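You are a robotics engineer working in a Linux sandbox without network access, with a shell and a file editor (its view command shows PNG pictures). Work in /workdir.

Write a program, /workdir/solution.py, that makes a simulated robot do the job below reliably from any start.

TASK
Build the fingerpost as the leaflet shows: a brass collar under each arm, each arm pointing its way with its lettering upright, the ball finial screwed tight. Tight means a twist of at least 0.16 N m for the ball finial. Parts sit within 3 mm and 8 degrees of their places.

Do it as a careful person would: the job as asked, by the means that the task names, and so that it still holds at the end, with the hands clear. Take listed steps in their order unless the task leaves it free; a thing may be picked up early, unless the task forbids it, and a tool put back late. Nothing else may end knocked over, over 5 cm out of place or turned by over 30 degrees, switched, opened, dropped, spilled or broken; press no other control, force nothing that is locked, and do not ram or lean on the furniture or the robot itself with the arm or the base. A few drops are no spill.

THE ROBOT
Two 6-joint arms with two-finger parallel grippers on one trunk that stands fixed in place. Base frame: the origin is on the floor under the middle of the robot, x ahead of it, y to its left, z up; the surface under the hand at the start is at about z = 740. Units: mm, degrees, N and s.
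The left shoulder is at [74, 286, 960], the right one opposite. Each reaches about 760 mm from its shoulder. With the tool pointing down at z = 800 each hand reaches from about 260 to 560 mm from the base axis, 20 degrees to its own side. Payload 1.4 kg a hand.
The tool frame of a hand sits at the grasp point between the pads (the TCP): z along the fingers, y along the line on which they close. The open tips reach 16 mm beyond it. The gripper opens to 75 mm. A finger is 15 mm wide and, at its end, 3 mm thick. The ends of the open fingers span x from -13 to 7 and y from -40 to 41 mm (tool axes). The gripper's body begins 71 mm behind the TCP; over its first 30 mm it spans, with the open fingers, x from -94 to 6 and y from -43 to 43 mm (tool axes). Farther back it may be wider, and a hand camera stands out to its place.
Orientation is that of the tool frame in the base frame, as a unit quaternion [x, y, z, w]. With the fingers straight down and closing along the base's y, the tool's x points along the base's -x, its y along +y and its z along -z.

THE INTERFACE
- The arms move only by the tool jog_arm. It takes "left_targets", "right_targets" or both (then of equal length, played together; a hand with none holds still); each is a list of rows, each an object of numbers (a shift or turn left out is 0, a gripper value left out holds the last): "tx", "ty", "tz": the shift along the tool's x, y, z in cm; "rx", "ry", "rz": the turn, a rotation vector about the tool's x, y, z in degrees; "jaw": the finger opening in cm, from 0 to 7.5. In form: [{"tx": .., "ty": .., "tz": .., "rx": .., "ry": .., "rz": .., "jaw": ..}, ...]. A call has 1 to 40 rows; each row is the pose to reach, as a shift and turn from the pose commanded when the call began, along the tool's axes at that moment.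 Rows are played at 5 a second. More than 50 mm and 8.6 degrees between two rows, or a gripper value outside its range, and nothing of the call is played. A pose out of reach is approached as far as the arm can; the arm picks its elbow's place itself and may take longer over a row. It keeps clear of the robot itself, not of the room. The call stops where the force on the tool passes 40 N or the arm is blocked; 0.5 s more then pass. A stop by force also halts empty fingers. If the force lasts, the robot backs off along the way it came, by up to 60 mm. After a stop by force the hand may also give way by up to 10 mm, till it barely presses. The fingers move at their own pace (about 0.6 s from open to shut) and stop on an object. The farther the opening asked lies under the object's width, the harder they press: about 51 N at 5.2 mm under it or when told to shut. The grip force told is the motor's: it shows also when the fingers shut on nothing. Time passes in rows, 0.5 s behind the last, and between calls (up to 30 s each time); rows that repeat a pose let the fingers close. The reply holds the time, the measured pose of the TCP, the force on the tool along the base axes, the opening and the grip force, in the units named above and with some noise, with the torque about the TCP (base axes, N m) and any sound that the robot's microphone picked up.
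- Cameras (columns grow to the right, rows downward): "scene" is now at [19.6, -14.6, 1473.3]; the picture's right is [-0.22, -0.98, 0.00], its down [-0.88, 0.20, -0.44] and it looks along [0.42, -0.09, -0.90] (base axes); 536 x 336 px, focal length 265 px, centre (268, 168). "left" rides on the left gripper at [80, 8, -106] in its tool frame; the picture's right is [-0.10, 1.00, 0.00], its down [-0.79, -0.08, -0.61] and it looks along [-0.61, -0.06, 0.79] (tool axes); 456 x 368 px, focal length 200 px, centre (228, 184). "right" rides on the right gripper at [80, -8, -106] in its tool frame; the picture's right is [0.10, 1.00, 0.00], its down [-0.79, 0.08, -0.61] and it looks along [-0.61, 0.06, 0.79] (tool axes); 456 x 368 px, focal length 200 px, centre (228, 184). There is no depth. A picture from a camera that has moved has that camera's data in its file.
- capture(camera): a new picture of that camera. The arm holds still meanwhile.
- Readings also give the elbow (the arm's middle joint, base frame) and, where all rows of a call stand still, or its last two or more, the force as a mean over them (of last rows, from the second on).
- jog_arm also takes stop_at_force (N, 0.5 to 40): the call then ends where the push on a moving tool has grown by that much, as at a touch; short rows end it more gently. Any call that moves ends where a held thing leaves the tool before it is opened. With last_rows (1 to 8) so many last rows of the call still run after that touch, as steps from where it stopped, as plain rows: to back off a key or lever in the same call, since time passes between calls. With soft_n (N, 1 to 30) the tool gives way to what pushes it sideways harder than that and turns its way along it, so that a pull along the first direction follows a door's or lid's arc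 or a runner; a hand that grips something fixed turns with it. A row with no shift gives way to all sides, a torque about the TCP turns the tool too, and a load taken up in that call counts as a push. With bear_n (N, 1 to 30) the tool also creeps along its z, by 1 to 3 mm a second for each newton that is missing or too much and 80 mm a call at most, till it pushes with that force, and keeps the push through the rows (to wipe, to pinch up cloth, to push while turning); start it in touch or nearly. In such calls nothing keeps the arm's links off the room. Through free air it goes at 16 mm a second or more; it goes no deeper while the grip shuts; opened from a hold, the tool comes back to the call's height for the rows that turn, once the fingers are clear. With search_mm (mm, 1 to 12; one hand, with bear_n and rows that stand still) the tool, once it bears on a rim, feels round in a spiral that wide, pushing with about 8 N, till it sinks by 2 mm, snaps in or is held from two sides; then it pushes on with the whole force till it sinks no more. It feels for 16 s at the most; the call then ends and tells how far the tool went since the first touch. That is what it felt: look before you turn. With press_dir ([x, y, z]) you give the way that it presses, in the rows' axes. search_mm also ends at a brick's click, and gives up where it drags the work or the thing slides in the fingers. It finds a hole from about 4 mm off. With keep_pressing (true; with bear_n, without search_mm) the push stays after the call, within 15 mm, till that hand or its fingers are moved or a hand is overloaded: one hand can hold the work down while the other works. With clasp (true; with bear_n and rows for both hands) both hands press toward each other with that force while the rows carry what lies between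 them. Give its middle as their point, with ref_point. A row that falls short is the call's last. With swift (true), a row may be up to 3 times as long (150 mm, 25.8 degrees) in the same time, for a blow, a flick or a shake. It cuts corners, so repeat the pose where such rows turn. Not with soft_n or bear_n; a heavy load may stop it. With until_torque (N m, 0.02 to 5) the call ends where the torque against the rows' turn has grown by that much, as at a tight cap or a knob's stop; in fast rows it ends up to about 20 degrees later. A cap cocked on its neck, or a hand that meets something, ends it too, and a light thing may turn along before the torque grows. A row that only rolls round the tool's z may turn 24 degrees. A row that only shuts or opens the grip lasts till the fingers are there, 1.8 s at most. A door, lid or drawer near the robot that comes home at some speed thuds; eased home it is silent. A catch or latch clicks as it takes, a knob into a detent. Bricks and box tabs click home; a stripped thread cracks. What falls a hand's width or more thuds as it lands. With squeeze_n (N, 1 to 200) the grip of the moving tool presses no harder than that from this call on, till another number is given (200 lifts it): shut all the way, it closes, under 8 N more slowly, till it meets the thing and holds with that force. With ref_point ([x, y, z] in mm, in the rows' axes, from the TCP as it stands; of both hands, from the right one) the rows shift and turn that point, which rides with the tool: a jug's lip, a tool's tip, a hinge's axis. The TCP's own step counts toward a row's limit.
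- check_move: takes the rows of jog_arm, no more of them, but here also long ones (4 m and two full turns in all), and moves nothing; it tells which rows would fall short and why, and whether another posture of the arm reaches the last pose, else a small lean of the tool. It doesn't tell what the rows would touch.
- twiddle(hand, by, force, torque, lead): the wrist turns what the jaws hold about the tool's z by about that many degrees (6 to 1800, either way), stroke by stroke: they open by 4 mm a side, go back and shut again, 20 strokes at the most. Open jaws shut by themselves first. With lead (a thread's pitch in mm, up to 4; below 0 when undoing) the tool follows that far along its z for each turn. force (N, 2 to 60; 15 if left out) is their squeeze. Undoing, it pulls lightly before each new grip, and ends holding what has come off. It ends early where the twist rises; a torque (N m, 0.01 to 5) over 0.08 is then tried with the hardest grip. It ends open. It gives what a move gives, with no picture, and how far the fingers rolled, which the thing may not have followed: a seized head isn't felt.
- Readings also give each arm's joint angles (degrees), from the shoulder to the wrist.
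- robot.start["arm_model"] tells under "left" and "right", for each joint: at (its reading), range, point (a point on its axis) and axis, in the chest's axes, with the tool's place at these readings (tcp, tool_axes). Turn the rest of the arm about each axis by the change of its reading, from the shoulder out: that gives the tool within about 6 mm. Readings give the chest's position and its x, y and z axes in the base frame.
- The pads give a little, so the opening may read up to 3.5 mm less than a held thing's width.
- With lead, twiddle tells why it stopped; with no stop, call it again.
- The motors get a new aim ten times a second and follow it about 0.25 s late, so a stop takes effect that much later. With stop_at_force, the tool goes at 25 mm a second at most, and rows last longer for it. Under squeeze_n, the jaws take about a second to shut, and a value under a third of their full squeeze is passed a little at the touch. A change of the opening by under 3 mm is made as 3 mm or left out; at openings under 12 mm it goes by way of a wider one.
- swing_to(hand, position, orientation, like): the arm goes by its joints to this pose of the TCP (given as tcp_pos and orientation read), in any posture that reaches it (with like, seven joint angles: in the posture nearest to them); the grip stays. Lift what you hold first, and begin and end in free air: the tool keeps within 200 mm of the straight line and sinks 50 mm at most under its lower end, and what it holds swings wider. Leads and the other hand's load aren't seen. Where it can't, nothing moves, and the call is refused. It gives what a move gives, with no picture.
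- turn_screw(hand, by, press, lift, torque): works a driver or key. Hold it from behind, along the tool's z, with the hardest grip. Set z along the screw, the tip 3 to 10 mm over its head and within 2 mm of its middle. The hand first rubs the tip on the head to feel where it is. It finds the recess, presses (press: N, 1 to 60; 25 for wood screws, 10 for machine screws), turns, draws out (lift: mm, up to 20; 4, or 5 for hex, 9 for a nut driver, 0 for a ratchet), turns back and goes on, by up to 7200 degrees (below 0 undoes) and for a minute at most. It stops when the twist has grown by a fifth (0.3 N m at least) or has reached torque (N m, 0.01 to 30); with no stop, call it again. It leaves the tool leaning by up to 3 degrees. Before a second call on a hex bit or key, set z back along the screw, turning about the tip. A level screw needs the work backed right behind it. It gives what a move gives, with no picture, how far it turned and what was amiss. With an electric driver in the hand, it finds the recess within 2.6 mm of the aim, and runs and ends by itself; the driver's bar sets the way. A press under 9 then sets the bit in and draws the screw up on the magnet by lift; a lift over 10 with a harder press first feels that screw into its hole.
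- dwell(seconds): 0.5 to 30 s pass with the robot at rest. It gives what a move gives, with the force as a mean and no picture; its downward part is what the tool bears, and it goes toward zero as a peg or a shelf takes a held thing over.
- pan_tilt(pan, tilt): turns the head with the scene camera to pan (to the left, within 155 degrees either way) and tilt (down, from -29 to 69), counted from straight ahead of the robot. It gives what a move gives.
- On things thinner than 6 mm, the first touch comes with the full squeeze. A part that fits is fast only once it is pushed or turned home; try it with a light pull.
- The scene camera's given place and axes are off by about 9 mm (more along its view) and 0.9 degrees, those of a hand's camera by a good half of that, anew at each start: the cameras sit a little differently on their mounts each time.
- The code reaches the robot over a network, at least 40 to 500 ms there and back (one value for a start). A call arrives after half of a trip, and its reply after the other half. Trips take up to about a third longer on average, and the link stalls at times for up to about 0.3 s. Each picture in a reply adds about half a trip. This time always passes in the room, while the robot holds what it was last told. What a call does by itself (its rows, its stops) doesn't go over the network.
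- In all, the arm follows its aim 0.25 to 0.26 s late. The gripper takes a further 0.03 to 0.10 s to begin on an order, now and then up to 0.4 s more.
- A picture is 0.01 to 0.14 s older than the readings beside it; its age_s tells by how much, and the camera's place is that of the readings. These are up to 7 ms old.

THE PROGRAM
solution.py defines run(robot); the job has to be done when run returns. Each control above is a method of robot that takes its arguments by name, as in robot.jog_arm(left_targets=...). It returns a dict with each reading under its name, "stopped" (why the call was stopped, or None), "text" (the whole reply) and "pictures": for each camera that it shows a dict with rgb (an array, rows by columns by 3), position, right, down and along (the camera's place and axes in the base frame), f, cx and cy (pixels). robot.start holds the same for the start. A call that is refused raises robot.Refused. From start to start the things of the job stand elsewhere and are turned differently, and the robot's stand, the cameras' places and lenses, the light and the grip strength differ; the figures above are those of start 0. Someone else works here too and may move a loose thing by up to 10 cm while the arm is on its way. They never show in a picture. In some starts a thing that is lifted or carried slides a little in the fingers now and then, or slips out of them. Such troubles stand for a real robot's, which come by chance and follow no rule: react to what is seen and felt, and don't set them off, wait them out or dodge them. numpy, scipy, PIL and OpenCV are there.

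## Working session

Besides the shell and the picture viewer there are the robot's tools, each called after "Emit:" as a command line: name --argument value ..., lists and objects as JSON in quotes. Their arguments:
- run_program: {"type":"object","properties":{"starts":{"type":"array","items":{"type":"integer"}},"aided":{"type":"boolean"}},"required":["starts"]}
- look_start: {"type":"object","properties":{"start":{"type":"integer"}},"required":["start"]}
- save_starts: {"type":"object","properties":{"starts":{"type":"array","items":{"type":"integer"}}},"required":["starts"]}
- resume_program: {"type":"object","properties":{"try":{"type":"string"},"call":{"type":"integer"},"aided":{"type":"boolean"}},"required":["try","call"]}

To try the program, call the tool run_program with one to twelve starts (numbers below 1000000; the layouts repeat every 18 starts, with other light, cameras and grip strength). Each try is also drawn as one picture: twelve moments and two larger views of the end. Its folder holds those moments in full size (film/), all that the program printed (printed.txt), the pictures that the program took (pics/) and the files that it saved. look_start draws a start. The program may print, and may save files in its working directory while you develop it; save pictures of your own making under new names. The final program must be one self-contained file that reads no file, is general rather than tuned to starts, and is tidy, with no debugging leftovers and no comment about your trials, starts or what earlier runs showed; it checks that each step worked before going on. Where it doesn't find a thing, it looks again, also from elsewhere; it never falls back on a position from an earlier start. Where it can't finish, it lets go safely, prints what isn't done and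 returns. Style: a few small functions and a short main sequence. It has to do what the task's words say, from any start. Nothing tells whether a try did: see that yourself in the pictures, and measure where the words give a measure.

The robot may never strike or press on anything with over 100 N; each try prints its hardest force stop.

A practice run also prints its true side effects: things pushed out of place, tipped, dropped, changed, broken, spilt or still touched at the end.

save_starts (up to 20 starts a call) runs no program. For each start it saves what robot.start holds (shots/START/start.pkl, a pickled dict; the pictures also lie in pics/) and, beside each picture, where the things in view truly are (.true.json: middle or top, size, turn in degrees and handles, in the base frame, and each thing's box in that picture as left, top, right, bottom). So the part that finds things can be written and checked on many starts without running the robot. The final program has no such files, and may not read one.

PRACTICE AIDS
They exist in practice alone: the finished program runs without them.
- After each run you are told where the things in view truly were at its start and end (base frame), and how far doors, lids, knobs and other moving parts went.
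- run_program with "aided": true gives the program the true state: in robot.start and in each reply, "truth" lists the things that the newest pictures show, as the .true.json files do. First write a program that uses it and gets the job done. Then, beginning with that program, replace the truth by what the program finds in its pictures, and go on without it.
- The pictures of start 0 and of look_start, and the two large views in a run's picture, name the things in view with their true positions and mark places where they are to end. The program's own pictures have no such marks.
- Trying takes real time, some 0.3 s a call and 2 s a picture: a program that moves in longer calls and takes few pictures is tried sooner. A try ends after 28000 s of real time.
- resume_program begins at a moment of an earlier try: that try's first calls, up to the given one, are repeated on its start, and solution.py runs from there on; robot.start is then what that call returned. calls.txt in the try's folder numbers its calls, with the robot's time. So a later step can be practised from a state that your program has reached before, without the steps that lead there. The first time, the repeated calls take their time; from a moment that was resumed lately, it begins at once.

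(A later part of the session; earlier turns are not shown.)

```bash
cd /workdir; ls; wc -l src/*.py dev/*.py; cat src/p0_geometry.py
```

```text
dev
pics
runs
shots
solution.py
src
start0
  243 src/p0_geometry.py
  208 src/p1_vision.py
  141 src/p2_hand.py
  136 src/p3_bench.py
   77 src/p4_calibrate.py
  123 src/p5_plan.py
   89 src/p6_steps.py
   21 dev/aid.py
   56 dev/base.py
   50 dev/cal1.py
   40 dev/cal2.py
   33 dev/cal3.py
   23 dev/cal4.py
    8 dev/data.py
   38 dev/dims.py
   58 dev/harness.py
   13 dev/lay.py
   17 dev/lin.py
   20 dev/mont.py
   20 dev/obs.py
   17 dev/pic.py
   15 dev/show.py
   14 dev/t.py
   25 dev/tcal.py
   35 dev/tplan.py
   25 dev/truth.py
   19 dev/tscene.py
   74 dev/vis0.py
 1638 total
"""Builds the fingerpost of the leaflet: post, five collars and arms in turn, ball finial.

The head camera finds the parts; the hand cameras measure them by fitting solid models to their
edges. Poses are 4x4 matrices in millimetres, angles are in degrees.
"""
import cv2
import numpy as np
from numpy.linalg import inv, norm
from scipy.spatial import ConvexHull
from scipy.spatial.transform import Rotation

TABLE = 740.0
# The leaflet's arms from the bottom up, with their ways from the foot's brass plate.
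ARMS = {'blue': 90, 'yellow': -90, 'green': 0, 'red': 90, 'white': -90}
BOSS, POST_TOP, STUD, TIER = 44, 234, 10, 38
X, Y, Z = np.eye(3)


class Trouble(Exception):
    """A step did not work."""


# ---------------------------------------------------------------- poses

def frame(position=(0, 0, 0), rotation=(0, 0, 0)):
    """Poses from positions and rotation vectors; both may be arrays."""
    position, rotation = np.broadcast_arrays(np.asarray(position, float), np.radians(rotation))
    pose = np.zeros(position.shape[:-1] + (4, 4))
    matrices = Rotation.from_rotvec(rotation.reshape(-1, 3).copy()).as_matrix()
    pose[..., :3, :3] = matrices.reshape(position.shape + (3,))
    pose[..., :3, 3], pose[..., 3, 3] = position, 1
    return pose


def turn(axis, angle):
    return frame(rotation=np.multiply.outer(angle, axis))


def at(pose):
    return pose[..., :3, 3]


def rotation_of(pose):
    vectors = Rotation.from_matrix(pose[..., :3, :3].reshape(-1, 3, 3)).as_rotvec(degrees=True)
    return vectors.reshape(pose.shape[:-2] + (3,))


def yaw_of(vector):
    return np.degrees(np.arctan2(vector[..., 1], vector[..., 0]))


def apply(pose, points):
    return points @ np.swapaxes(pose[..., :3, :3], -1, -2) + pose[..., None, :3, 3]


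def nudged(pose, step, pivot=None):
    """The pose shifted by step[:3] and turned by step[3:], about the pivot or else its own origin."""
    step, pivot = np.asarray(step, float), at(pose) if pivot is None else pivot
    return frame(pivot + step[..., :3], step[..., 3:]) @ frame(-pivot) @ pose


def step_to(start, end):
    return np.concatenate([at(end) - at(start), rotation_of(end @ inv(start))], -1)


def raised(pose, height):
    return frame(np.multiply.outer(height, Z)) @ pose


def products(*factors):
    """Every product of one pose from each factor."""
    poses = np.eye(4)[None]
    for factor in factors:
        poses = (poses[:, None] @ np.reshape(factor, (-1, 4, 4))).reshape(-1, 4, 4)
    return poses


def grid(*axes):
    return np.stack(np.meshgrid(*axes, indexing='ij'), -1).reshape(-1, len(axes)).astype(float)


def leaning(headings, leans):
    """The tool pointing down, leaning toward each heading by each angle."""
    return products(turn(Z, headings), turn(Y, 180 - np.array(leans)))


# ---------------------------------------------------------------- shapes

class Solid:
    """A convex piece: corners, face planes, and edges with the normals of their two faces."""

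    def __init__(self, paint, points):
        hull = ConvexHull(points)
        self.paint, self.corners = paint, hull.points[hull.vertices]
        self.planes = np.unique(hull.equations.round(5), axis=0)
        normals = hull.equations[:, :3]
        self.edges = np.array([[*hull.points[np.delete(face, k)], normals[i], normals[j]]
                               for i, face in enumerate(hull.simplices)
                               for k, j in enumerate(hull.neighbors[i])
                               if i < j and normals[i] @ normals[j] < 0.9999])


def box(paint, xs, ys, zs):
    return Solid(paint, grid(xs, ys, zs))


def square(paint, side, zs):
    return box(paint, (-side / 2, side / 2), (-side / 2, side / 2), zs)


def lathe(paint, profile):
    points = np.array([(1.005 * radius, 0, z) for radius, z in profile])
    return Solid(paint, apply(turn(Z, np.arange(0, 360, 15)), points).reshape(-1, 3))


def sign_arm(colour):
    blade = np.vstack([grid((12, 116), (-6, 6), (-13, 13)), grid([130], (-6, 6), [0])])
    return [Solid(colour, blade), square('dark', 24, (-13, 13)),
            square('hole', 12.6, (13, 13.1)), square('hole', 12.6, (-13.1, -13))]


def fingers(opening):
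    """The two fingers in the tool frame, each as its tip and its root."""
    sections = [grid(xs, (opening / 2, opening / 2 + thick), [z]) for xs, thick, z in
                (((-3, 6.5), 3, 15.5), ((-25, 9), 5.5, -15), ((-60, 14), 20, -66))]
    return [Solid('dark', np.vstack(sections[i:i + 2]) * (1, side, 1))
            for i in (0, 1) for side in (1, -1)]


# Origins: under the foot (x to its brass plate), on top of the post's square part, and in the
# middle of a collar, of an arm's hub (x along the blade) and of the finial's ball.
BODY = box('dark', (-94, 14), (-45, 45), (-104, -62))
SHAPES = {
    'foot': [square('dark', 120, (0, 13.3)), box('brass', (33.7, 53.6), (-28, 28), (13.3, 16)),
             square('dark', 38, (13.3, BOSS)), square('hole', 13, (BOSS, BOSS + 0.1))],
    'post': [square('steel', 12, (-220, 0)), lathe('steel', [(3, 0), (3, STUD)])],
    'collar': [lathe('brass', [(12.8, -5.8), (12.8, 5.8)]), lathe('hole', [(9, 5.8), (9, 5.9)]),
               lathe('hole', [(9, -5.9), (9, -5.8)])],
    'finial': [lathe('brass', [(16 * np.sin(a), 16 * np.cos(a)) for a in np.linspace(0, np.pi, 13)]),
               lathe('brass', [(12, -26), (12, -23), (7, -14)]), lathe('hole', [(3.5, -26.1), (3.5, -26)])],
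    'tray': [box('wood', (-160, 160), (-115, 115), (0, 4))]
    + [box('wood', (156 * s, 160 * s), (-115, 115), (4, 13)) for s in (1, -1)]
    + [box('wood', (-160, 160), (111 * s, 115 * s), (4, 13)) for s in (1, -1)],
    'rests': [box('wood', (x - 5, x + 5), (-20, 20), (4, 12)) for x in (-75, 75)],
    'leaflet': [Solid('white', np.vstack([grid((0, 193), (-210, 210), [0]), grid([135], (-210, 210), [265])]))],
    'hand': fingers(75) + [BODY, box('dark', (-90, 102), (-30, 30), (-130, -98)),
                           box('dark', (-90, 0), (-45, 45), (-210, -104))],
    **{colour: sign_arm(colour) for colour in ARMS}}


def corners_of(kind):
    return np.vstack([solid.corners for solid in SHAPES[kind]])


def twins(kind):
    """The turns that leave a part's shape as it is."""
    pitch = {'collar': 15, 'finial': 15, 'post': 90, 'foot': 90}.get(kind, 360)
    return turn(Z, np.arange(0, 360, pitch))


class Thing:
    def __init__(self, kind, pose):
        self.kind, self.pose = kind, pose

    @property
    def middle(self):
        corners = corners_of(self.kind)
        return apply(self.pose, (corners.min(0) + corners.max(0))[None] / 2)[0]


def hand_spheres(opening):
    """Spheres (x, y, z, radius) that fill the hand, in the tool frame."""
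    spheres = [(x, side * (opening / 2 + radius), z, radius) for side in (1, -1)
               for z, back, front, radius in ((14, -2, 5, 1.6), (7, -7, 5.5, 2), (0, -12, 6, 2.3), (-15, -22, 6, 3),
                                              (-30, -31, 5, 5.5), (-44, -38, 4, 8), (-58, -46, 4, 10))
               for x in np.linspace(back, front, 2 + int((front - back) / 13))]
    spheres += [(*p, 22) for p in grid((-72, -42, -12), (-22, 0, 22), [-86])]
    spheres += [(-44, 0, -128, 38), (-44, 0, -166, 40), (22, 0, -114, 11), (44, 0, -114, 11),
                (66, 0, -114, 11), (86, 8, -113, 16), (86, -8, -113, 16)]
    return np.array(spheres)


def part_spheres(kind, pose):
    """Points along a part's edges, as spheres without size."""
    edges = np.vstack([solid.edges for solid in SHAPES[kind]])
    points = np.vstack([np.linspace(a, b, 2 + int(norm(b - a) / 10)) for a, b, _, _ in edges])
    points = points[np.unique(np.floor(points / 8), axis=0, return_index=True)[1]]
    return np.c_[apply(pose, points), np.zeros(len(points))]


def clearance(poses, spheres, things):
    """For each pose, the least gap between the spheres carried by it and the things, up to 40 mm."""
    points = apply(poses, spheres[:, :3]).reshape(-1, 3)
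    radii, gaps = np.tile(spheres[:, 3], len(poses)), np.full(len(points), 40.0)
    lowest, highest = (points.min(0) - radii.max() - 40, points.max(0) + radii.max() + 40)
    for thing in things:
        for solid in SHAPES[thing.kind][thing.kind == 'tray':]:  # a tray's floor counts as table
            corners = apply(thing.pose, solid.corners)
            if np.any(corners.min(0) > highest) or np.any(corners.max(0) < lowest):
                continue
            local = apply(inv(thing.pose), points)
            outside = np.maximum(np.maximum(solid.corners.min(0) - local, local - solid.corners.max(0)), 0)
            bound = np.sqrt(np.einsum('ij,ij->i', outside, outside)) - radii
            near = bound < gaps
            depth = (local[near] @ solid.planes[:, :3].T + solid.planes[:, 3]).max(-1) - radii[near]
            gaps[near] = np.minimum(gaps[near], np.where(depth > 0, np.maximum(depth, bound[near]), depth))
    return gaps.reshape(len(poses), -1).min(1)


def headroom(poses, spheres):
    """For each pose, how far the lowest of its spheres is above the table."""
    return (apply(poses, spheres[:, :3])[..., 2] - spheres[:, 3]).min(-1) - TABLE


# ---------------------------------------------------------------- arm kinematics

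UPPER, FORE, WRIST, GRIPPER = 264.0, 252.2, 74.0, np.array([44.2, 0, 166.3])
LINKS = ((Z, 20 * X), (Y, UPPER * Z), (Y, FORE * Z), (Y, WRIST * Z), (X, 0 * Z), (Z, GRIPPER))
LOWEST, HIGHEST = np.array([-100, -35, 14, -74, -88, -118]), np.array([100, 110, 158, 102, 88, 118])


def link_poses(shoulder, joints):
    """The poses at the ends of the six links; the last is the tool's."""
    poses = [shoulder]
    for i, (axis, link) in enumerate(LINKS):
        poses.append(poses[-1] @ turn(axis, joints[..., i]) @ frame(link))
    return poses[1:]


def joints_for(shoulder, pose):
    """The joint angles for tool poses, elbow up; the elbow's is negative beyond the reach."""
    pose = inv(shoulder) @ pose
    wrist = at(pose @ frame(-GRIPPER))
    swing = yaw_of(wrist)
    rest = Rotation.from_matrix((turn(Z, -swing) @ pose)[..., :3, :3].reshape(-1, 3, 3))
    pitch, lean, roll = rest.as_euler('YXZ').T.reshape((3,) + swing.shape)
    out = norm(wrist[..., :2], axis=-1) - 20 - WRIST * np.sin(pitch)
    up = wrist[..., 2] - WRIST * np.cos(pitch)
    cosine = (out ** 2 + up ** 2 - UPPER ** 2 - FORE ** 2) / (2 * UPPER * FORE)
    bend = np.arccos(np.clip(cosine, -1, 1))
    lift = np.arctan2(out, up) - np.arctan2(FORE * np.sin(bend), UPPER + FORE * np.cos(bend))
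    return np.degrees(np.stack([np.radians(swing), lift, np.where(cosine > 1, 1 - cosine, bend),
                                pitch % (2 * np.pi) - lift - bend, lean, roll], -1))
```

```bash
cd /workdir; cat src/p1_vision.py
```

```text
from p0_geometry import *
# ---------------------------------------------------------------- seeing

# Coloured paints as log(red/green), log(green/blue); grey ones as weights of greyness, brightness and contrast.
HUES = {'brass': (0.22, 0.68), 'wood': (0.1, 0.21), 'blue': (-0.4, -0.48), 'yellow': (0.19, 0.9),
        'green': (-0.4, 0.26), 'red': (0.88, 0.08)}
GREYS = {'dark': (0, -1.6, 0), 'white': (4.5, 1.2, 0), 'steel': (4.5, 0.3, 2)}
# The ways that a loose part can lie: its turn, and its origin's height above what it lies on.
LYING = {'collar': [((0, 0, 0), 6)], 'finial': [((0, 81, 0), 16), ((0, 0, 0), 26)], 'post': [((0, 90, 0), 6)],
         **{colour: [((0, 0, 0), 13), ((90, 0, 0), 12)] for colour in ARMS}}
RANDOM = np.random.default_rng(0)


def ramp(value, zero, one):
    return np.clip((value - zero) / (one - zero), 0, 1)


def lookup(image, pixels):
    """The image's values at pixels, interpolated."""
    flat = np.float32(pixels).reshape(-1, 2)
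    padded = np.resize(flat, (len(flat) // 1000 + 1, 1000, 2))
    values = cv2.remap(image, padded, None, cv2.INTER_LINEAR, borderMode=cv2.BORDER_CONSTANT)
    return values.reshape((-1,) + image.shape[2:])[:len(flat)].reshape(pixels.shape[:-1] + image.shape[2:])


def tints(rgb):
    logs = np.log(rgb + 0.05)
    return np.dstack([-np.diff(logs), logs.max(2)])


class View:
    """A picture with its camera's pose; `free` marks the pixels that may be used."""

    def __init__(self, picture, pose, first_picture):
        self.pose, self.focal = pose, picture['f']
        self.centre = np.array([picture['cx'], picture['cy']]) - 0.5
        self.rgb = cv2.GaussianBlur(np.float32(picture['rgb']) / 255, (0, 0), 0.6)
        self.tints = tints(self.rgb) - np.median(tints(np.float32(first_picture['rgb']) / 255), axis=(0, 1))
        self.free = np.pad(np.ones(np.subtract(self.rgb.shape[:2], 6), np.float32), 3)
        self.shades = {}

    def shade(self, paint):
        """A map that is higher where the picture looks more like the paint."""
        if paint in self.shades:
            return self.shades[paint]
        if paint in GREYS:
            greyness, brightness = -np.minimum(norm(self.tints[..., :2], axis=2), 0.22), self.tints[..., 2]
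            around = cv2.medianBlur(np.uint8(np.clip(128 + 60 * brightness, 0, 255)), 41) / 60 - 128 / 60
            shade = np.dstack([greyness, brightness, np.minimum(abs(brightness - around), 0.3)]) @ GREYS[paint]
        else:
            hue = (self.tints[..., 0] + 1j * self.tints[..., 1]) / complex(*HUES[paint])
            shade = 1.5 * np.clip(hue.real - 1.5 * abs(hue.imag), 0, 1.2)
        return self.shades.setdefault(paint, np.float32(shade))

    def project(self, points):
        """The pixels of points in the camera's frame."""
        return self.centre + self.focal * points[..., :2] / np.maximum(points[..., 2:], 1)

    def pixels(self, points):
        return self.project(apply(inv(self.pose), points))

    def cover(self, solids, pose, margin):
        for solid in solids:
            hull = cv2.convexHull(np.int32(self.pixels(apply(pose, solid.corners)).round()))
            cv2.fillConvexPoly(self.free, hull, 0)
            cv2.polylines(self.free, [hull], True, 0, 2 * margin)


class Wires:
    """Sample points on the edges of a part, with their directions, faces' normals and paints."""

    def __init__(self, kind):
        extent = np.sort(np.ptp(corners_of(kind), axis=0))
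        self.width, self.grain = extent[1], max(3.5, extent[1] / 13)
        spacing = max(2, np.sqrt(extent[1] * extent[2]) / 22)
        rows = [(a + (b - a) * share, (b - a) / norm(b - a), one, two, solid.paint)
                for solid in SHAPES[kind] for a, b, one, two in solid.edges if norm(b - a) > 0.5
                for share in np.linspace(0, 1, 2 * int(norm(b - a) / spacing) + 3)[1::2]]
        self.points, self.along, self.one, self.two, self.paints = map(np.array, zip(*rows))
        self.outward = (self.one + self.two) / norm(self.one + self.two, axis=1, keepdims=True)
        self.sharp = (self.one * self.two).sum(1) < 0.85

    def facing(self, eyes):
        """How many of each sample's two faces the eyes see: 1 on the outline."""
        return sum(np.int8(eyes @ normals.T > (self.points * normals).sum(1)) for normals in (self.one, self.two))


WIRES = {kind: Wires(kind) for kind in SHAPES}


def hidden(points, eye, things):
    """Which points the things hide from the eye."""
    covered = np.zeros(len(points), bool)
    for thing in things:
        local = apply(inv(thing.pose), np.vstack([eye, points]))
        for solid in SHAPES[thing.kind]:
            heights = local @ solid.planes[:, :3].T + solid.planes[:, 3] + 0.15
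            slopes = heights[0] - heights[1:]
            crossings = -heights[1:] / np.where(abs(slopes) < 1e-9, 1e-9, slopes)
            covered |= np.where(slopes < 0, crossings, 0).max(1) < np.where(slopes >= 0, crossings, 1).min(1)
    return covered


def edge_matches(view, thing, others, reach):
    """The part's visible edge points, with the nearest edges in the picture: pixel, normal, weight."""
    wires, seen = WIRES[thing.kind], inv(view.pose) @ thing.pose
    eye = at(inv(seen))
    faces = wires.facing(eye)
    chosen = np.flatnonzero((faces == 1) | (faces == 2) & wires.sharp)
    chosen = chosen[lookup(view.free, view.project(apply(seen, wires.points[chosen]))) > 0.99]
    chosen = chosen[~hidden(apply(thing.pose, wires.points[chosen]), at(view.pose), [thing, *others])]
    points = wires.points[chosen]
    along = np.where(wires.sharp[chosen, None], wires.along[chosen],
                     np.cross(wires.outward[chosen], (points - eye) / norm(eye)))
    pixels = view.project(apply(seen, points))
    along = view.project(apply(seen, points + 0.1 * along)) - pixels
    along /= norm(along, axis=1, keepdims=True) + 1e-12
    normals = along[:, ::-1] * (1, -1)
    offsets = np.arange(-reach - 1, reach + 1.1, 0.5)
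    across = pixels[:, None] + normals[:, None] * offsets[:, None]
    profiles = sum(lookup(view.rgb, across + k * along[:, None]) for k in (-1, 0, 1)) / 3
    slopes = norm(profiles[:, 2:] - profiles[:, :-2], axis=2)
    before, here, after = slopes[:, :-2], slopes[:, 1:-1], slopes[:, 2:]
    merit = np.sqrt(here) * np.exp(-(offsets[2:-2] / reach) ** 2) * (here > np.maximum(before, after))
    best = np.arange(len(points)), merit.argmax(1)
    bend = np.minimum(before[best] - 2 * here[best] + after[best], -1e-6)
    shifts = offsets[2:-2][best[1]] + np.clip((before[best] - after[best]) / bend / 4, -0.5, 0.5)
    return points, pixels + normals * shifts[:, None], normals, ramp(here[best], 0.012, 0.07) * (merit[best] > 0)


def edge_misfits(views, matches, pose):
    return np.concatenate([((view.pixels(apply(pose, points)) - pixels) * normals).sum(1)
                           for view, (points, pixels, normals, _) in zip(views, matches)])


def solve(misfits, worth, values, spreads, scales):
    """Gauss-Newton steps with a normal prior on the values; misfits beyond the scale count less and less."""
    prior = 1 / np.array(spreads, float) ** 2
    for scale in scales:
        now = misfits(values)
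        slopes = np.array([misfits(values + unit / 100) - now for unit in np.eye(len(values))]) * 100
        weighted = slopes * worth / (1 + (now / scale) ** 2)
        values = values - np.linalg.solve(weighted @ slopes.T + np.diag(prior), weighted @ now + prior * values)
    return values


def fit(views, thing, spreads, others=(), reaches=(4, 3, 2, 2), pivot=None):
    """Fits a part to the pictures' edges within the spreads of its shift and turn; gives the share that agree."""
    start, step = thing.pose, np.zeros(6)
    for reach in reaches:
        matches = [edge_matches(view, thing, others, reach) for view in views]
        worth = np.concatenate([match[3] * 100 / (len(match[3]) + 40) for match in matches])
        step = solve(lambda step: edge_misfits(views, matches, nudged(start, step, pivot)),
                     worth, step, spreads, reach / np.array([2, 3, 4]))
        thing.pose = nudged(start, step, pivot)
    strong = np.concatenate([match[3] > 0.1 for match in matches])
    return np.sum(strong & (abs(edge_misfits(views, matches, thing.pose)) < 1)) / (len(strong) + 5)


def likeness(view, kind, poses, depth=3, detail=150):
    """For each pose, how well the part's outline parts its paints from their surroundings (up to 1)."""
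    wires, seen, scores = WIRES[kind], inv(view.pose) @ poses, []
    outline = wires.facing(at(inv(seen))) == 1
    stride = 1 + int(outline[0].sum() / detail)
    for paint in set(wires.paints) - {'hole'}:
        which, samples = (index[::stride] for index in np.nonzero(outline & (wires.paints == paint)))
        turns = seen[which, :3, :3]
        points = np.einsum('nij,nj->ni', turns, wires.points[samples]) + at(seen)[which]
        outward = np.einsum('nij,nj->ni', turns, depth * wires.outward[samples])
        inside, outside = view.project(points - outward), view.project(points + outward)
        free = lookup(view.free, inside) * lookup(view.free, outside)
        merit = np.tanh(1.5 * (lookup(view.shade(paint), inside) - lookup(view.shade(paint), outside))) * free
        ways = np.radians(yaw_of(outside - inside))
        total, east, north, count = (np.bincount(which, values, len(poses)) for values in
                                     (merit, merit * np.cos(ways), merit * np.sin(ways), 0.35 + 0.65 * free))
        scores.append((total - 0.6 * np.hypot(east, north)) / np.maximum(count, 1))
    return 0.7 * np.mean(scores, 0) + 0.3 * np.min(scores, 0)


def likeliest(view, kind, poses, spreads, pivot=None):
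    """The best of the poses, improved by ever smaller random steps, and its likeness."""
    grain = WIRES[kind].grain
    for scale in (1, 0.6, 0.35, 0.2, 0):
        scores = np.concatenate([likeness(view, kind, some, grain * (0.6 + 0.4 * scale), 200 - 160 * scale)
                                 for some in np.array_split(poses, 1 + len(poses) // 2000)])
        best = poses[np.argsort(-scores)[:12]]
        poses = nudged(best[:, None], RANDOM.normal(0, 1, (12, 40, 6)) * spreads * scale, pivot).reshape(-1, 4, 4)
    return scores.max(), best[0]


def search(view, kind, xs, ys, level):
    """The likeliest pose of a part lying at that level with its middle within these ranges."""
    wires, found = WIRES[kind], []
    xs, ys = np.arange(*xs, wires.grain), np.arange(*ys, wires.grain)
    pitch = min(30, 100 * wires.grain / np.ptp(corners_of(kind), axis=0).max() * 2)
    for rotation, height in LYING.get(kind, [((0, 0, 0), 0)]):
        lying = frame((0, 0, level + height), rotation)
        middle = Thing(kind, lying).middle
        pixels = view.pixels(grid(xs, ys, middle[2:])).reshape(len(xs), len(ys), 2)
        free, tint = lookup(view.free, pixels), lookup(view.shade(wires.paints[0]), pixels)
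        inner, outer = (cv2.GaussianBlur(tint * free, (0, 0), size) / (cv2.GaussianBlur(free, (0, 0), size) + 1e-3)
                        for size in np.array([0.25, 1]) * wires.width / wires.grain)
        widest = {'leaflet': 40, 'tray': 30, 'collar': 0 if height < 10 else 90}.get(kind, 180)
        yaws = turn(Z, np.arange(-widest, widest + 1, pitch))
        places = grid(xs, ys, [0])[np.argsort(np.ravel((outer - inner) * free))[:2500 if kind == 'leaflet' else 300]]
        poses = products(frame(places), yaws, frame(-middle * (1, 1, 0)), lying)
        found.append(likeliest(view, kind, poses, np.array([wires.grain, wires.grain, 0, 0, 0, pitch]) / 2))
    return max(found, key=lambda result: result[0])
```

```bash
cd /workdir; cat src/p2_hand.py
```

```text
from p1_vision import *
# ---------------------------------------------------------------- one arm with its hand

FOREARM = np.array([(0, 0, z, 42) for z in np.linspace(-FORE, 0, 6)] + [(0, 0, 30, 42)])
# What the readings leave out: six joint offsets, the shoulder's shift and turn, the camera's shift and turn.
USUAL_ERROR = np.array([0, 1.4, -0.2, 0, 0, 0, 0, 0, 1.7, 0, -1.1, 0, 0, 0, 0, 0, 0, 0])
ERROR_SPREAD = np.array([0.5, 0.2, 0.3, 2, 1.3, 2.6, 2, 1, 1.4, 0.12, 0.2, 0.2, 3.3, 3.3, 5.5, 0.3, 0.3, 0.3])


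def camera_pose(picture):
    axes = np.transpose([picture['right'], picture['down'], picture['along']])
    return frame(picture['position'], Rotation.from_matrix(axes).as_rotvec(degrees=True))


class Hand:
    """An arm, moved in true poses: its readings are corrected by the calibration in `error`."""

    def __init__(self, robot, name):
        self.robot, self.name = robot, name
        self.note(robot.start)
        self.side = 1 if name == 'left' else -1
        self.shoulder = frame((60, 300 * self.side, 960))
        self.correct(np.zeros(18))
        self.calibrated = False
        self.mount = inv(self.read_pose) @ camera_pose(robot.start['pictures'][name])
        self.held = None  # a Thing, posed in the tool frame

    def correct(self, unusual):
        """Takes on errors beyond the usual ones; the joints' offsets leave the tool in place at a middle posture."""
        middle = np.array([-8 * self.side, 30, 85, 65, 0, -8 * self.side])
        before, after = at(link_poses(self.shoulder, np.array([middle, middle + unusual[:6]]))[-1])
        self.error = USUAL_ERROR + unusual
        self.true_shoulder = frame(before - after) @ nudged(self.shoulder, self.error[6:12])

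    def note(self, reply):
        position, orientation, self.opening, self.force, self.moment = (
            np.array(reply[f'{self.name}_{key}'])
            for key in ('tcp_pos', 'orientation', 'gripper_width', 'contact_force', 'moment'))
        self.read_pose = frame(position, Rotation.from_quat(orientation).as_rotvec(degrees=True))

    @property
    def joints(self):
        return joints_for(self.shoulder, self.read_pose)

    @property
    def pose(self):
        return self.links(self.joints)[-1]

    def links(self, joints):
        return link_poses(self.true_shoulder, joints + self.error[:6])

    def joints_for(self, poses):
        return joints_for(self.true_shoulder, poses) - self.error[:6]

    def camera(self, joints):
        return self.links(joints)[-1] @ self.mount @ frame(self.error[12:15], self.error[15:])

    def look(self):
        """A picture of the hand's camera, with the hand's own pixels covered."""
        picture = self.robot.capture(camera=self.name)['pictures'][self.name]
        self.read_pose = camera_pose(picture) @ inv(self.mount)
        view = View(picture, self.camera(self.joints), self.robot.start['pictures'][self.name])
        view.cover(fingers(self.opening) + [BODY], self.pose, 3 if self.calibrated else 16)
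        return view

    def strain(self, poses):
        """A cost for being near the joints' limits; infinite out of reach."""
        joints = self.joints_for(poses)
        slack = np.minimum(joints - LOWEST, HIGHEST - joints)
        return np.where(slack.min(-1) > 4, 3 * np.exp(-np.maximum(slack, 0) / 8).sum(-1), np.inf)

    def gaps(self, joints, things):
        """The room round the hand, its load and the forearm at these joint angles."""
        links, spheres = self.links(joints), hand_spheres(self.opening)
        if self.held:
            spheres = np.vstack([spheres, part_spheres(self.held.kind, self.held.pose)])
        return np.min([clearance(links[5], spheres, things), headroom(links[5], spheres),
                       clearance(links[2], FOREARM, things)], 0)

    def jog(self, rows, **options):
        reply = self.robot.jog_arm(**{self.name + '_targets': rows}, **options)
        self.note(reply)
        if reply['stopped']:
            raise Trouble(reply['stopped'])

    def jaw(self, opening, squeeze=200):
        self.jog([{'jaw': min(opening, 75) / 10}], squeeze_n=squeeze)

    def play(self, read_poses):
        """Plays poses as rows, counted from the measured pose, which undoes the sag."""
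        local = inv(self.read_pose) @ read_poses
        rows = np.c_[at(local) / 10, rotation_of(local)].tolist()
        self.jog([dict(zip(('tx', 'ty', 'tz', 'rx', 'ry', 'rz'), row)) for row in rows])

    def path(self, stations, pace=32):
        """Joint angles from here through the stations, one row apart."""
        path = [self.joints]
        for station in stations:
            poses = link_poses(self.shoulder, np.linspace(path[-1], station, 9))[-1]
            steps = step_to(poses[:-1], poses[1:])
            rows = 8 * max(norm(steps[:, :3], axis=1).max() / pace, norm(steps[:, 3:], axis=1).max() / 6.5)
            path += list(np.linspace(path[-1], station, int(rows) + 2)[1:])
        return np.array(path[1:])

    def follow(self, path):
        for piece in np.array_split(path, 1 + len(path) // 24):
            self.play(link_poses(self.shoulder, piece)[-1])

    def trace(self, poses):
        """Goes through poses that lie close together, in one call."""
        self.play(link_poses(self.shoulder, self.path(self.joints_for(poses)))[-1])

    def move(self, pose, pace=12):
        """A straight move."""
        step = step_to(self.pose, pose)
        shares = np.linspace(0, 1, int(norm(step[:3]) / pace) + 2)[1:]
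        self.follow(self.path(self.joints_for(nudged(self.pose, np.outer(shares, step)))))

    def settle(self, pose, within=1.0, tries=5):
        for _ in range(tries):
            step = step_to(self.pose, pose)
            if norm(step[:3]) < within and norm(step[3:]) < within:
                break
            self.move(pose)

    def travel(self, pose, things):
        """Goes to a pose through free air, by a detour where the direct way is not clear."""
        start, end = self.joints, self.joints_for(pose)
        ends = self.gaps(np.array([start, end]), things)
        routes = [[end]]
        for spread in np.linspace(5, 35, 200):
            shares = np.sort(RANDOM.random(1 + int(RANDOM.random() < spread / 30)))
            stations = start + np.outer(shares, end - start) + RANDOM.normal(0, spread, (len(shares), 6))
            routes.append([*np.clip(stations, LOWEST + 8, HIGHEST - 8), end])
        for route in routes:
            fine = self.path(route, 12)
            rows = np.arange(len(fine))
            wanted = np.minimum(25, np.minimum(ends[0] + rows, ends[1] + rows[::-1]) - 1)
            if np.all(self.gaps(fine, things) >= wanted):
                return self.follow(self.path(route))
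        raise Trouble('no free way for the arm')
```

```bash
cd /workdir; cat src/p3_bench.py src/p4_calibrate.py
```

```text
from p2_hand import *
# ---------------------------------------------------------------- what is where

LOOSE = [*ARMS, 'post', 'finial'] + ['collar'] * len(ARMS)
HEADINGS = np.arange(-180, 180, 15)


def refit(view, thing, others, slack):
    """Corrects a resting part that may be off by about `slack`; gives the share of its edges that agree."""
    spreads = np.array([slack, slack, 0, 0, 0, slack / 5])
    guesses = nudged(thing.pose, RANDOM.normal(0, 1, (int(40 * slack), 6)) * spreads)
    start = likeliest(view, thing.kind, guesses, spreads / 3)[1]
    pivot = frame(at(start) if thing.kind == 'finial' else Thing(thing.kind, start).middle)
    turns = {'finial': range(0, 360, 30), 'post': (0, 180), 'collar': [0], 'foot': [0]}.get(thing.kind, (0, -4, 4))
    rivals = [Thing(thing.kind, pose) for pose in (thing.pose, *products(pivot, turn(Z, turns), inv(pivot), start))]
    shares = [fit([view], rival, [3, 3, 1.5, 1, 1, 5], others, (3, 2, 2)) for rival in rivals]
    if max(shares) > 0.6:
        thing.pose = rivals[np.argmax(shares)].pose
    return max(shares)


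class Bench:
    """The two hands and all that is known of the things on the table."""

    def __init__(self, robot):
        self.robot = robot
        self.hands = self.right, self.left = Hand(robot, 'right'), Hand(robot, 'left')
        self.fixed, self.loose, self.built, self.mistaken = [], [], [], []
        self.head_error = np.zeros(3)

    def things(self, hand=None, but=None):
        """What stands in a hand's way, the other hand included."""
        others = [Thing('hand', other.pose) for other in self.hands if hand and other is not hand]
        return [thing for thing in self.fixed + self.loose + self.built if thing is not but] + others

    @property
    def edge(self):
        """The x from which on there is surely table."""
        return min(thing.middle[0] for thing in self.fixed if thing.kind == 'tray') - 160

    def level(self, point):
        """The height of the table or of the tray's floor under a point."""
        inside = [np.all(abs(apply(inv(tray.pose), point[None])[0, :2]) < (160, 115))
                  for tray in self.fixed if tray.kind == 'tray']
        return TABLE + 4 * any(inside)

    def park(self, *hands):
        for hand in hands or self.hands:
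            home = hand.shoulder @ turn(Z, 45 * hand.side) @ frame((310, 0, 25)) @ leaning(0, 12)[0]
            if norm(at(hand.pose) - at(home)) > 40:
                hand.travel(home, self.things(hand))

    def overview(self, pan):
        self.park()
        self.robot.pan_tilt(pan=pan, tilt=52)
        picture = self.robot.capture(camera='scene')['pictures']['scene']
        return View(picture, frame(self.head_error) @ camera_pose(picture), self.robot.start['pictures']['scene'])

    def spot(self, view, kind, width=620):
        """The likeliest place of a thing in the head's picture; its pixels are then used up."""
        level = TABLE + {'post': 12, 'leaflet': 0, 'tray': 0, 'foot': 0}.get(kind, 3)
        score, pose = search(view, kind, (180, 900), (-width, width), level)
        dbg('spot', kind, round(score, 2), at(pose))  # dev
        view.cover(SHAPES[kind], pose, 1)
        return Thing(kind, pose)

    def survey(self, pan=0):
        """Finds with the head's camera all that has not been built in yet."""
        view, built = self.overview(pan), [thing.kind for thing in self.built]
        if not self.fixed:
            self.fixed = [self.spot(view, kind) for kind in ('leaflet', 'tray', 'tray')]
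            view.free[3:-3, 3:-3] = 1
        for thing in self.fixed[:1] + self.built + self.mistaken:
            view.cover(SHAPES[thing.kind], thing.pose, 2)
        kinds = ['foot', *LOOSE]
        for kind in built:
            kinds.remove(kind)
        self.loose = [self.spot(view, kind, 620 + 4 * abs(pan)) for kind in kinds]
        if len(self.fixed) == 3:
            post = self.loose[kinds.index('post')]
            self.fixed.append(Thing('rests', frame(post.middle - 18 * Z, yaw_of(post.pose[:3, 2]) * Z)))

    def vantages(self, hand, point, offsets, leans=range(-10, 56, 5)):
        """The free poses that have the point at one of the offsets in the tool frame, with their strain."""
        poses = products(frame(point), leaning(HEADINGS, leans), frame(-np.array(offsets)))
        poses = poses[np.isfinite(hand.strain(poses))]
        if len(poses):
            poses = poses[hand.gaps(hand.joints_for(poses), self.things(hand)) > 30]
        if not len(poses):
            raise Trouble('no place to look from')
        return poses, hand.strain(poses)

    def look_at(self, hand, point, distance=100):
        """A picture of the point, from as steeply above as is easy."""
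        poses, strain = self.vantages(hand, point, [(x, 0, distance) for x in (30, 60, 90)])
        seen = apply(inv(poses), point[None])[:, 0]
        hand.travel(poses[np.argmin(strain + abs(poses[:, 2, 0] + 0.15) + seen[:, 0] / 150)], self.things(hand))
        return hand.look()

    def locate(self, thing):
        """Measures a loose part and its neighbours with the nearer hand's camera; False if it is not there."""
        hand = self.hands[int(thing.middle[1] > 0)]
        view = self.look_at(hand, thing.middle, 170 if thing.kind == 'post' else 100)
        middle, others = thing.middle, self.things(but=thing)
        for reach in (30, 130):
            level = self.level(middle) + (8 if thing.kind == 'post' and self.level(middle) > TABLE else 0)
            score, pose = search(view, thing.kind, middle[0] + (-reach, reach), middle[1] + (-reach, reach), level)
            found = Thing(thing.kind, pose)
            share = refit(view, found, self.built, 3)
            dbg('locate', thing.kind, reach, round(score, 2), round(share, 2), error=found)  # dev
            if score > 0.35 and share > 0.6:
                break
            for other in others:
                if other.kind in LOOSE:
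                    view.cover(SHAPES[other.kind], other.pose, 4)
        else:
            return False
        thing.pose = found.pose
        for other in self.fixed + self.loose:
            if other is not thing and clearance(frame([thing.middle]), np.array([(0, 0, 0, 50)]), [other])[0] < 40:
                share = refit(view, other, [thing, *self.built], 8)
                dbg('  beside', other.kind, round(share, 2), error=other)  # dev
        return True

    def find(self, kind):
        """A loose part of this kind, measured; if it is not where it was, the table is searched again."""
        for pan in (0, 25, -25, 0, None):
            parts = [thing for thing in self.loose if thing.kind == kind]
            thing = min(parts, key=lambda part: abs(part.middle[1]))
            if self.locate(thing):
                return thing
            self.mistaken.append(thing)
            if pan is not None:
                self.survey(pan)
        self.mistaken = []
        raise Trouble(f'no {kind} part in sight')
from p3_bench import *
# ---------------------------------------------------------------- calibration

def fingertips(views):
    """The pixels of the open fingers' tips: the highest that stay dark while the hand moves."""
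    shades = np.percentile([view.rgb.mean(2) / np.median(view.rgb[:130]) for view in views], 80, axis=0)
    tips = []
    for left in (130, 228):
        patch = shades[120:200, left:left + 100]
        dark = patch < (np.percentile(patch, 4) + np.median(patch[:25])) / 2
        _, labels, stats, _ = cv2.connectedComponentsWithStats(np.uint8(dark))
        rows, columns = np.nonzero(labels == 1 + stats[1:, cv2.CC_STAT_AREA].argmax())
        tips.append((left + columns[rows == rows.min()].mean(), 120 + rows.min()))
    return np.array(tips)


def solve_errors(hand, sightings, foot, spread):
    """Finds the errors of the readings, and the foot's place, from (joints, view, foot as seen) triples."""
    joints, views, seen = zip(*sightings)
    start, tips, values = foot.pose, fingertips(views), np.zeros(24)
    spreads = np.append(ERROR_SPREAD, [spread, spread, 0.01, 0.01, 0.01, spread / 4])

    def misfits(values):
        hand.correct(values[:18])
        foot.pose = nudged(start, values[18:])
        for view, pose in zip(views, hand.camera(np.array(joints))):
            view.pose = pose
        fixed = views[0].pixels(apply(hand.links(joints[0])[-1], grid([6.5], (-39, 39), [15])))
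        return np.append(edge_misfits(views, matches, foot.pose), fixed - tips)

    for scales in ((30, 15, 8, 4, 2), (2, 1.5), (1.5, 1.5)):
        matches = [edge_matches(view, part, (), 3) for view, part in zip(views, seen)]
        worth = np.concatenate([match[3] * 12 / (len(match[3]) + 40) for match in matches] + [[2] * 4])
        values = solve(misfits, worth, values, spreads, scales)
        left_over, seen = misfits(values), [foot] * len(views)
    return np.median(abs(left_over))


def varied(joints, count):
    """The indices of postures that differ much from each other, in the order of the wrist's roll."""
    chosen = [RANDOM.integers(len(joints))]
    while len(chosen) < count:
        chosen.append(norm((joints[:, None] - joints[chosen]) * (2, 1, 1, 1, 1, 0.7), axis=2).min(1).argmax())
    return sorted(set(chosen), key=lambda index: joints[index, 5])


def calibrate(bench, hand):
    """Looks at the foot from many postures to learn where the hand and its camera truly are."""
    foot = next(thing for thing in bench.loose if thing.kind == 'foot')
    first, spotted, sightings = not any(other.calibrated for other in bench.hands), at(foot.pose), []
    poses, strain = bench.vantages(hand, foot.middle, [(30, 0, 120), (60, 0, 110), (50, 0, 180)], range(-10, 41, 10))
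    joints = hand.joints_for(poses)
    easy = (joints[:, 2] > 38) & (strain < 0.3) & (abs(joints[:, 5]) < 85)
    for index in varied(joints[easy], 8):
        hand.travel(poses[easy][index], bench.things(hand))
        view = hand.look()
        guesses = nudged(foot.pose, RANDOM.normal(0, 1, (1500, 6)) * [20, 20, 8, 0, 0, 4])
        seen = Thing('foot', likeliest(view, 'foot', guesses, np.array([5, 5, 5, 1.5, 1.5, 2]))[1])
        share = fit([view], seen, [10, 10, 10, 5, 5, 5], reaches=(6, 4, 3, 2, 2))
        dbg('cal', hand.joints, round(share, 2), step_to(foot.pose, seen.pose))  # dev
        if share > 0.5:
            sightings.append((hand.joints, view, seen))
    save('cal', views=[s[1] for s in sightings], joints=[s[0] for s in sightings], seen=[s[2] for s in sightings], mount=hand.mount, foot=foot)  # dev
    if len(sightings) < 5:
        raise Trouble('the foot is not where it was')
    residual = solve_errors(hand, sightings, foot, 15 if first else 2)
    dbg('calibrated', hand.name, round(residual, 2), hand.error, error=foot)  # dev
    if residual > 1:
        raise Trouble('the pictures of the foot do not agree')
    hand.calibrated = True
    if first:
        plates = [sum(likeness(view, 'foot', foot.pose @ twins('foot')) for _, view, _ in sightings)]
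        dbg('plates', np.round(plates, 2).tolist())  # dev
        foot.pose = foot.pose @ twins('foot')[np.argmax(plates)]
        bench.head_error += at(foot.pose) - spotted
        for thing in bench.things(but=foot):
            thing.pose = frame(at(foot.pose) - spotted) @ thing.pose
```

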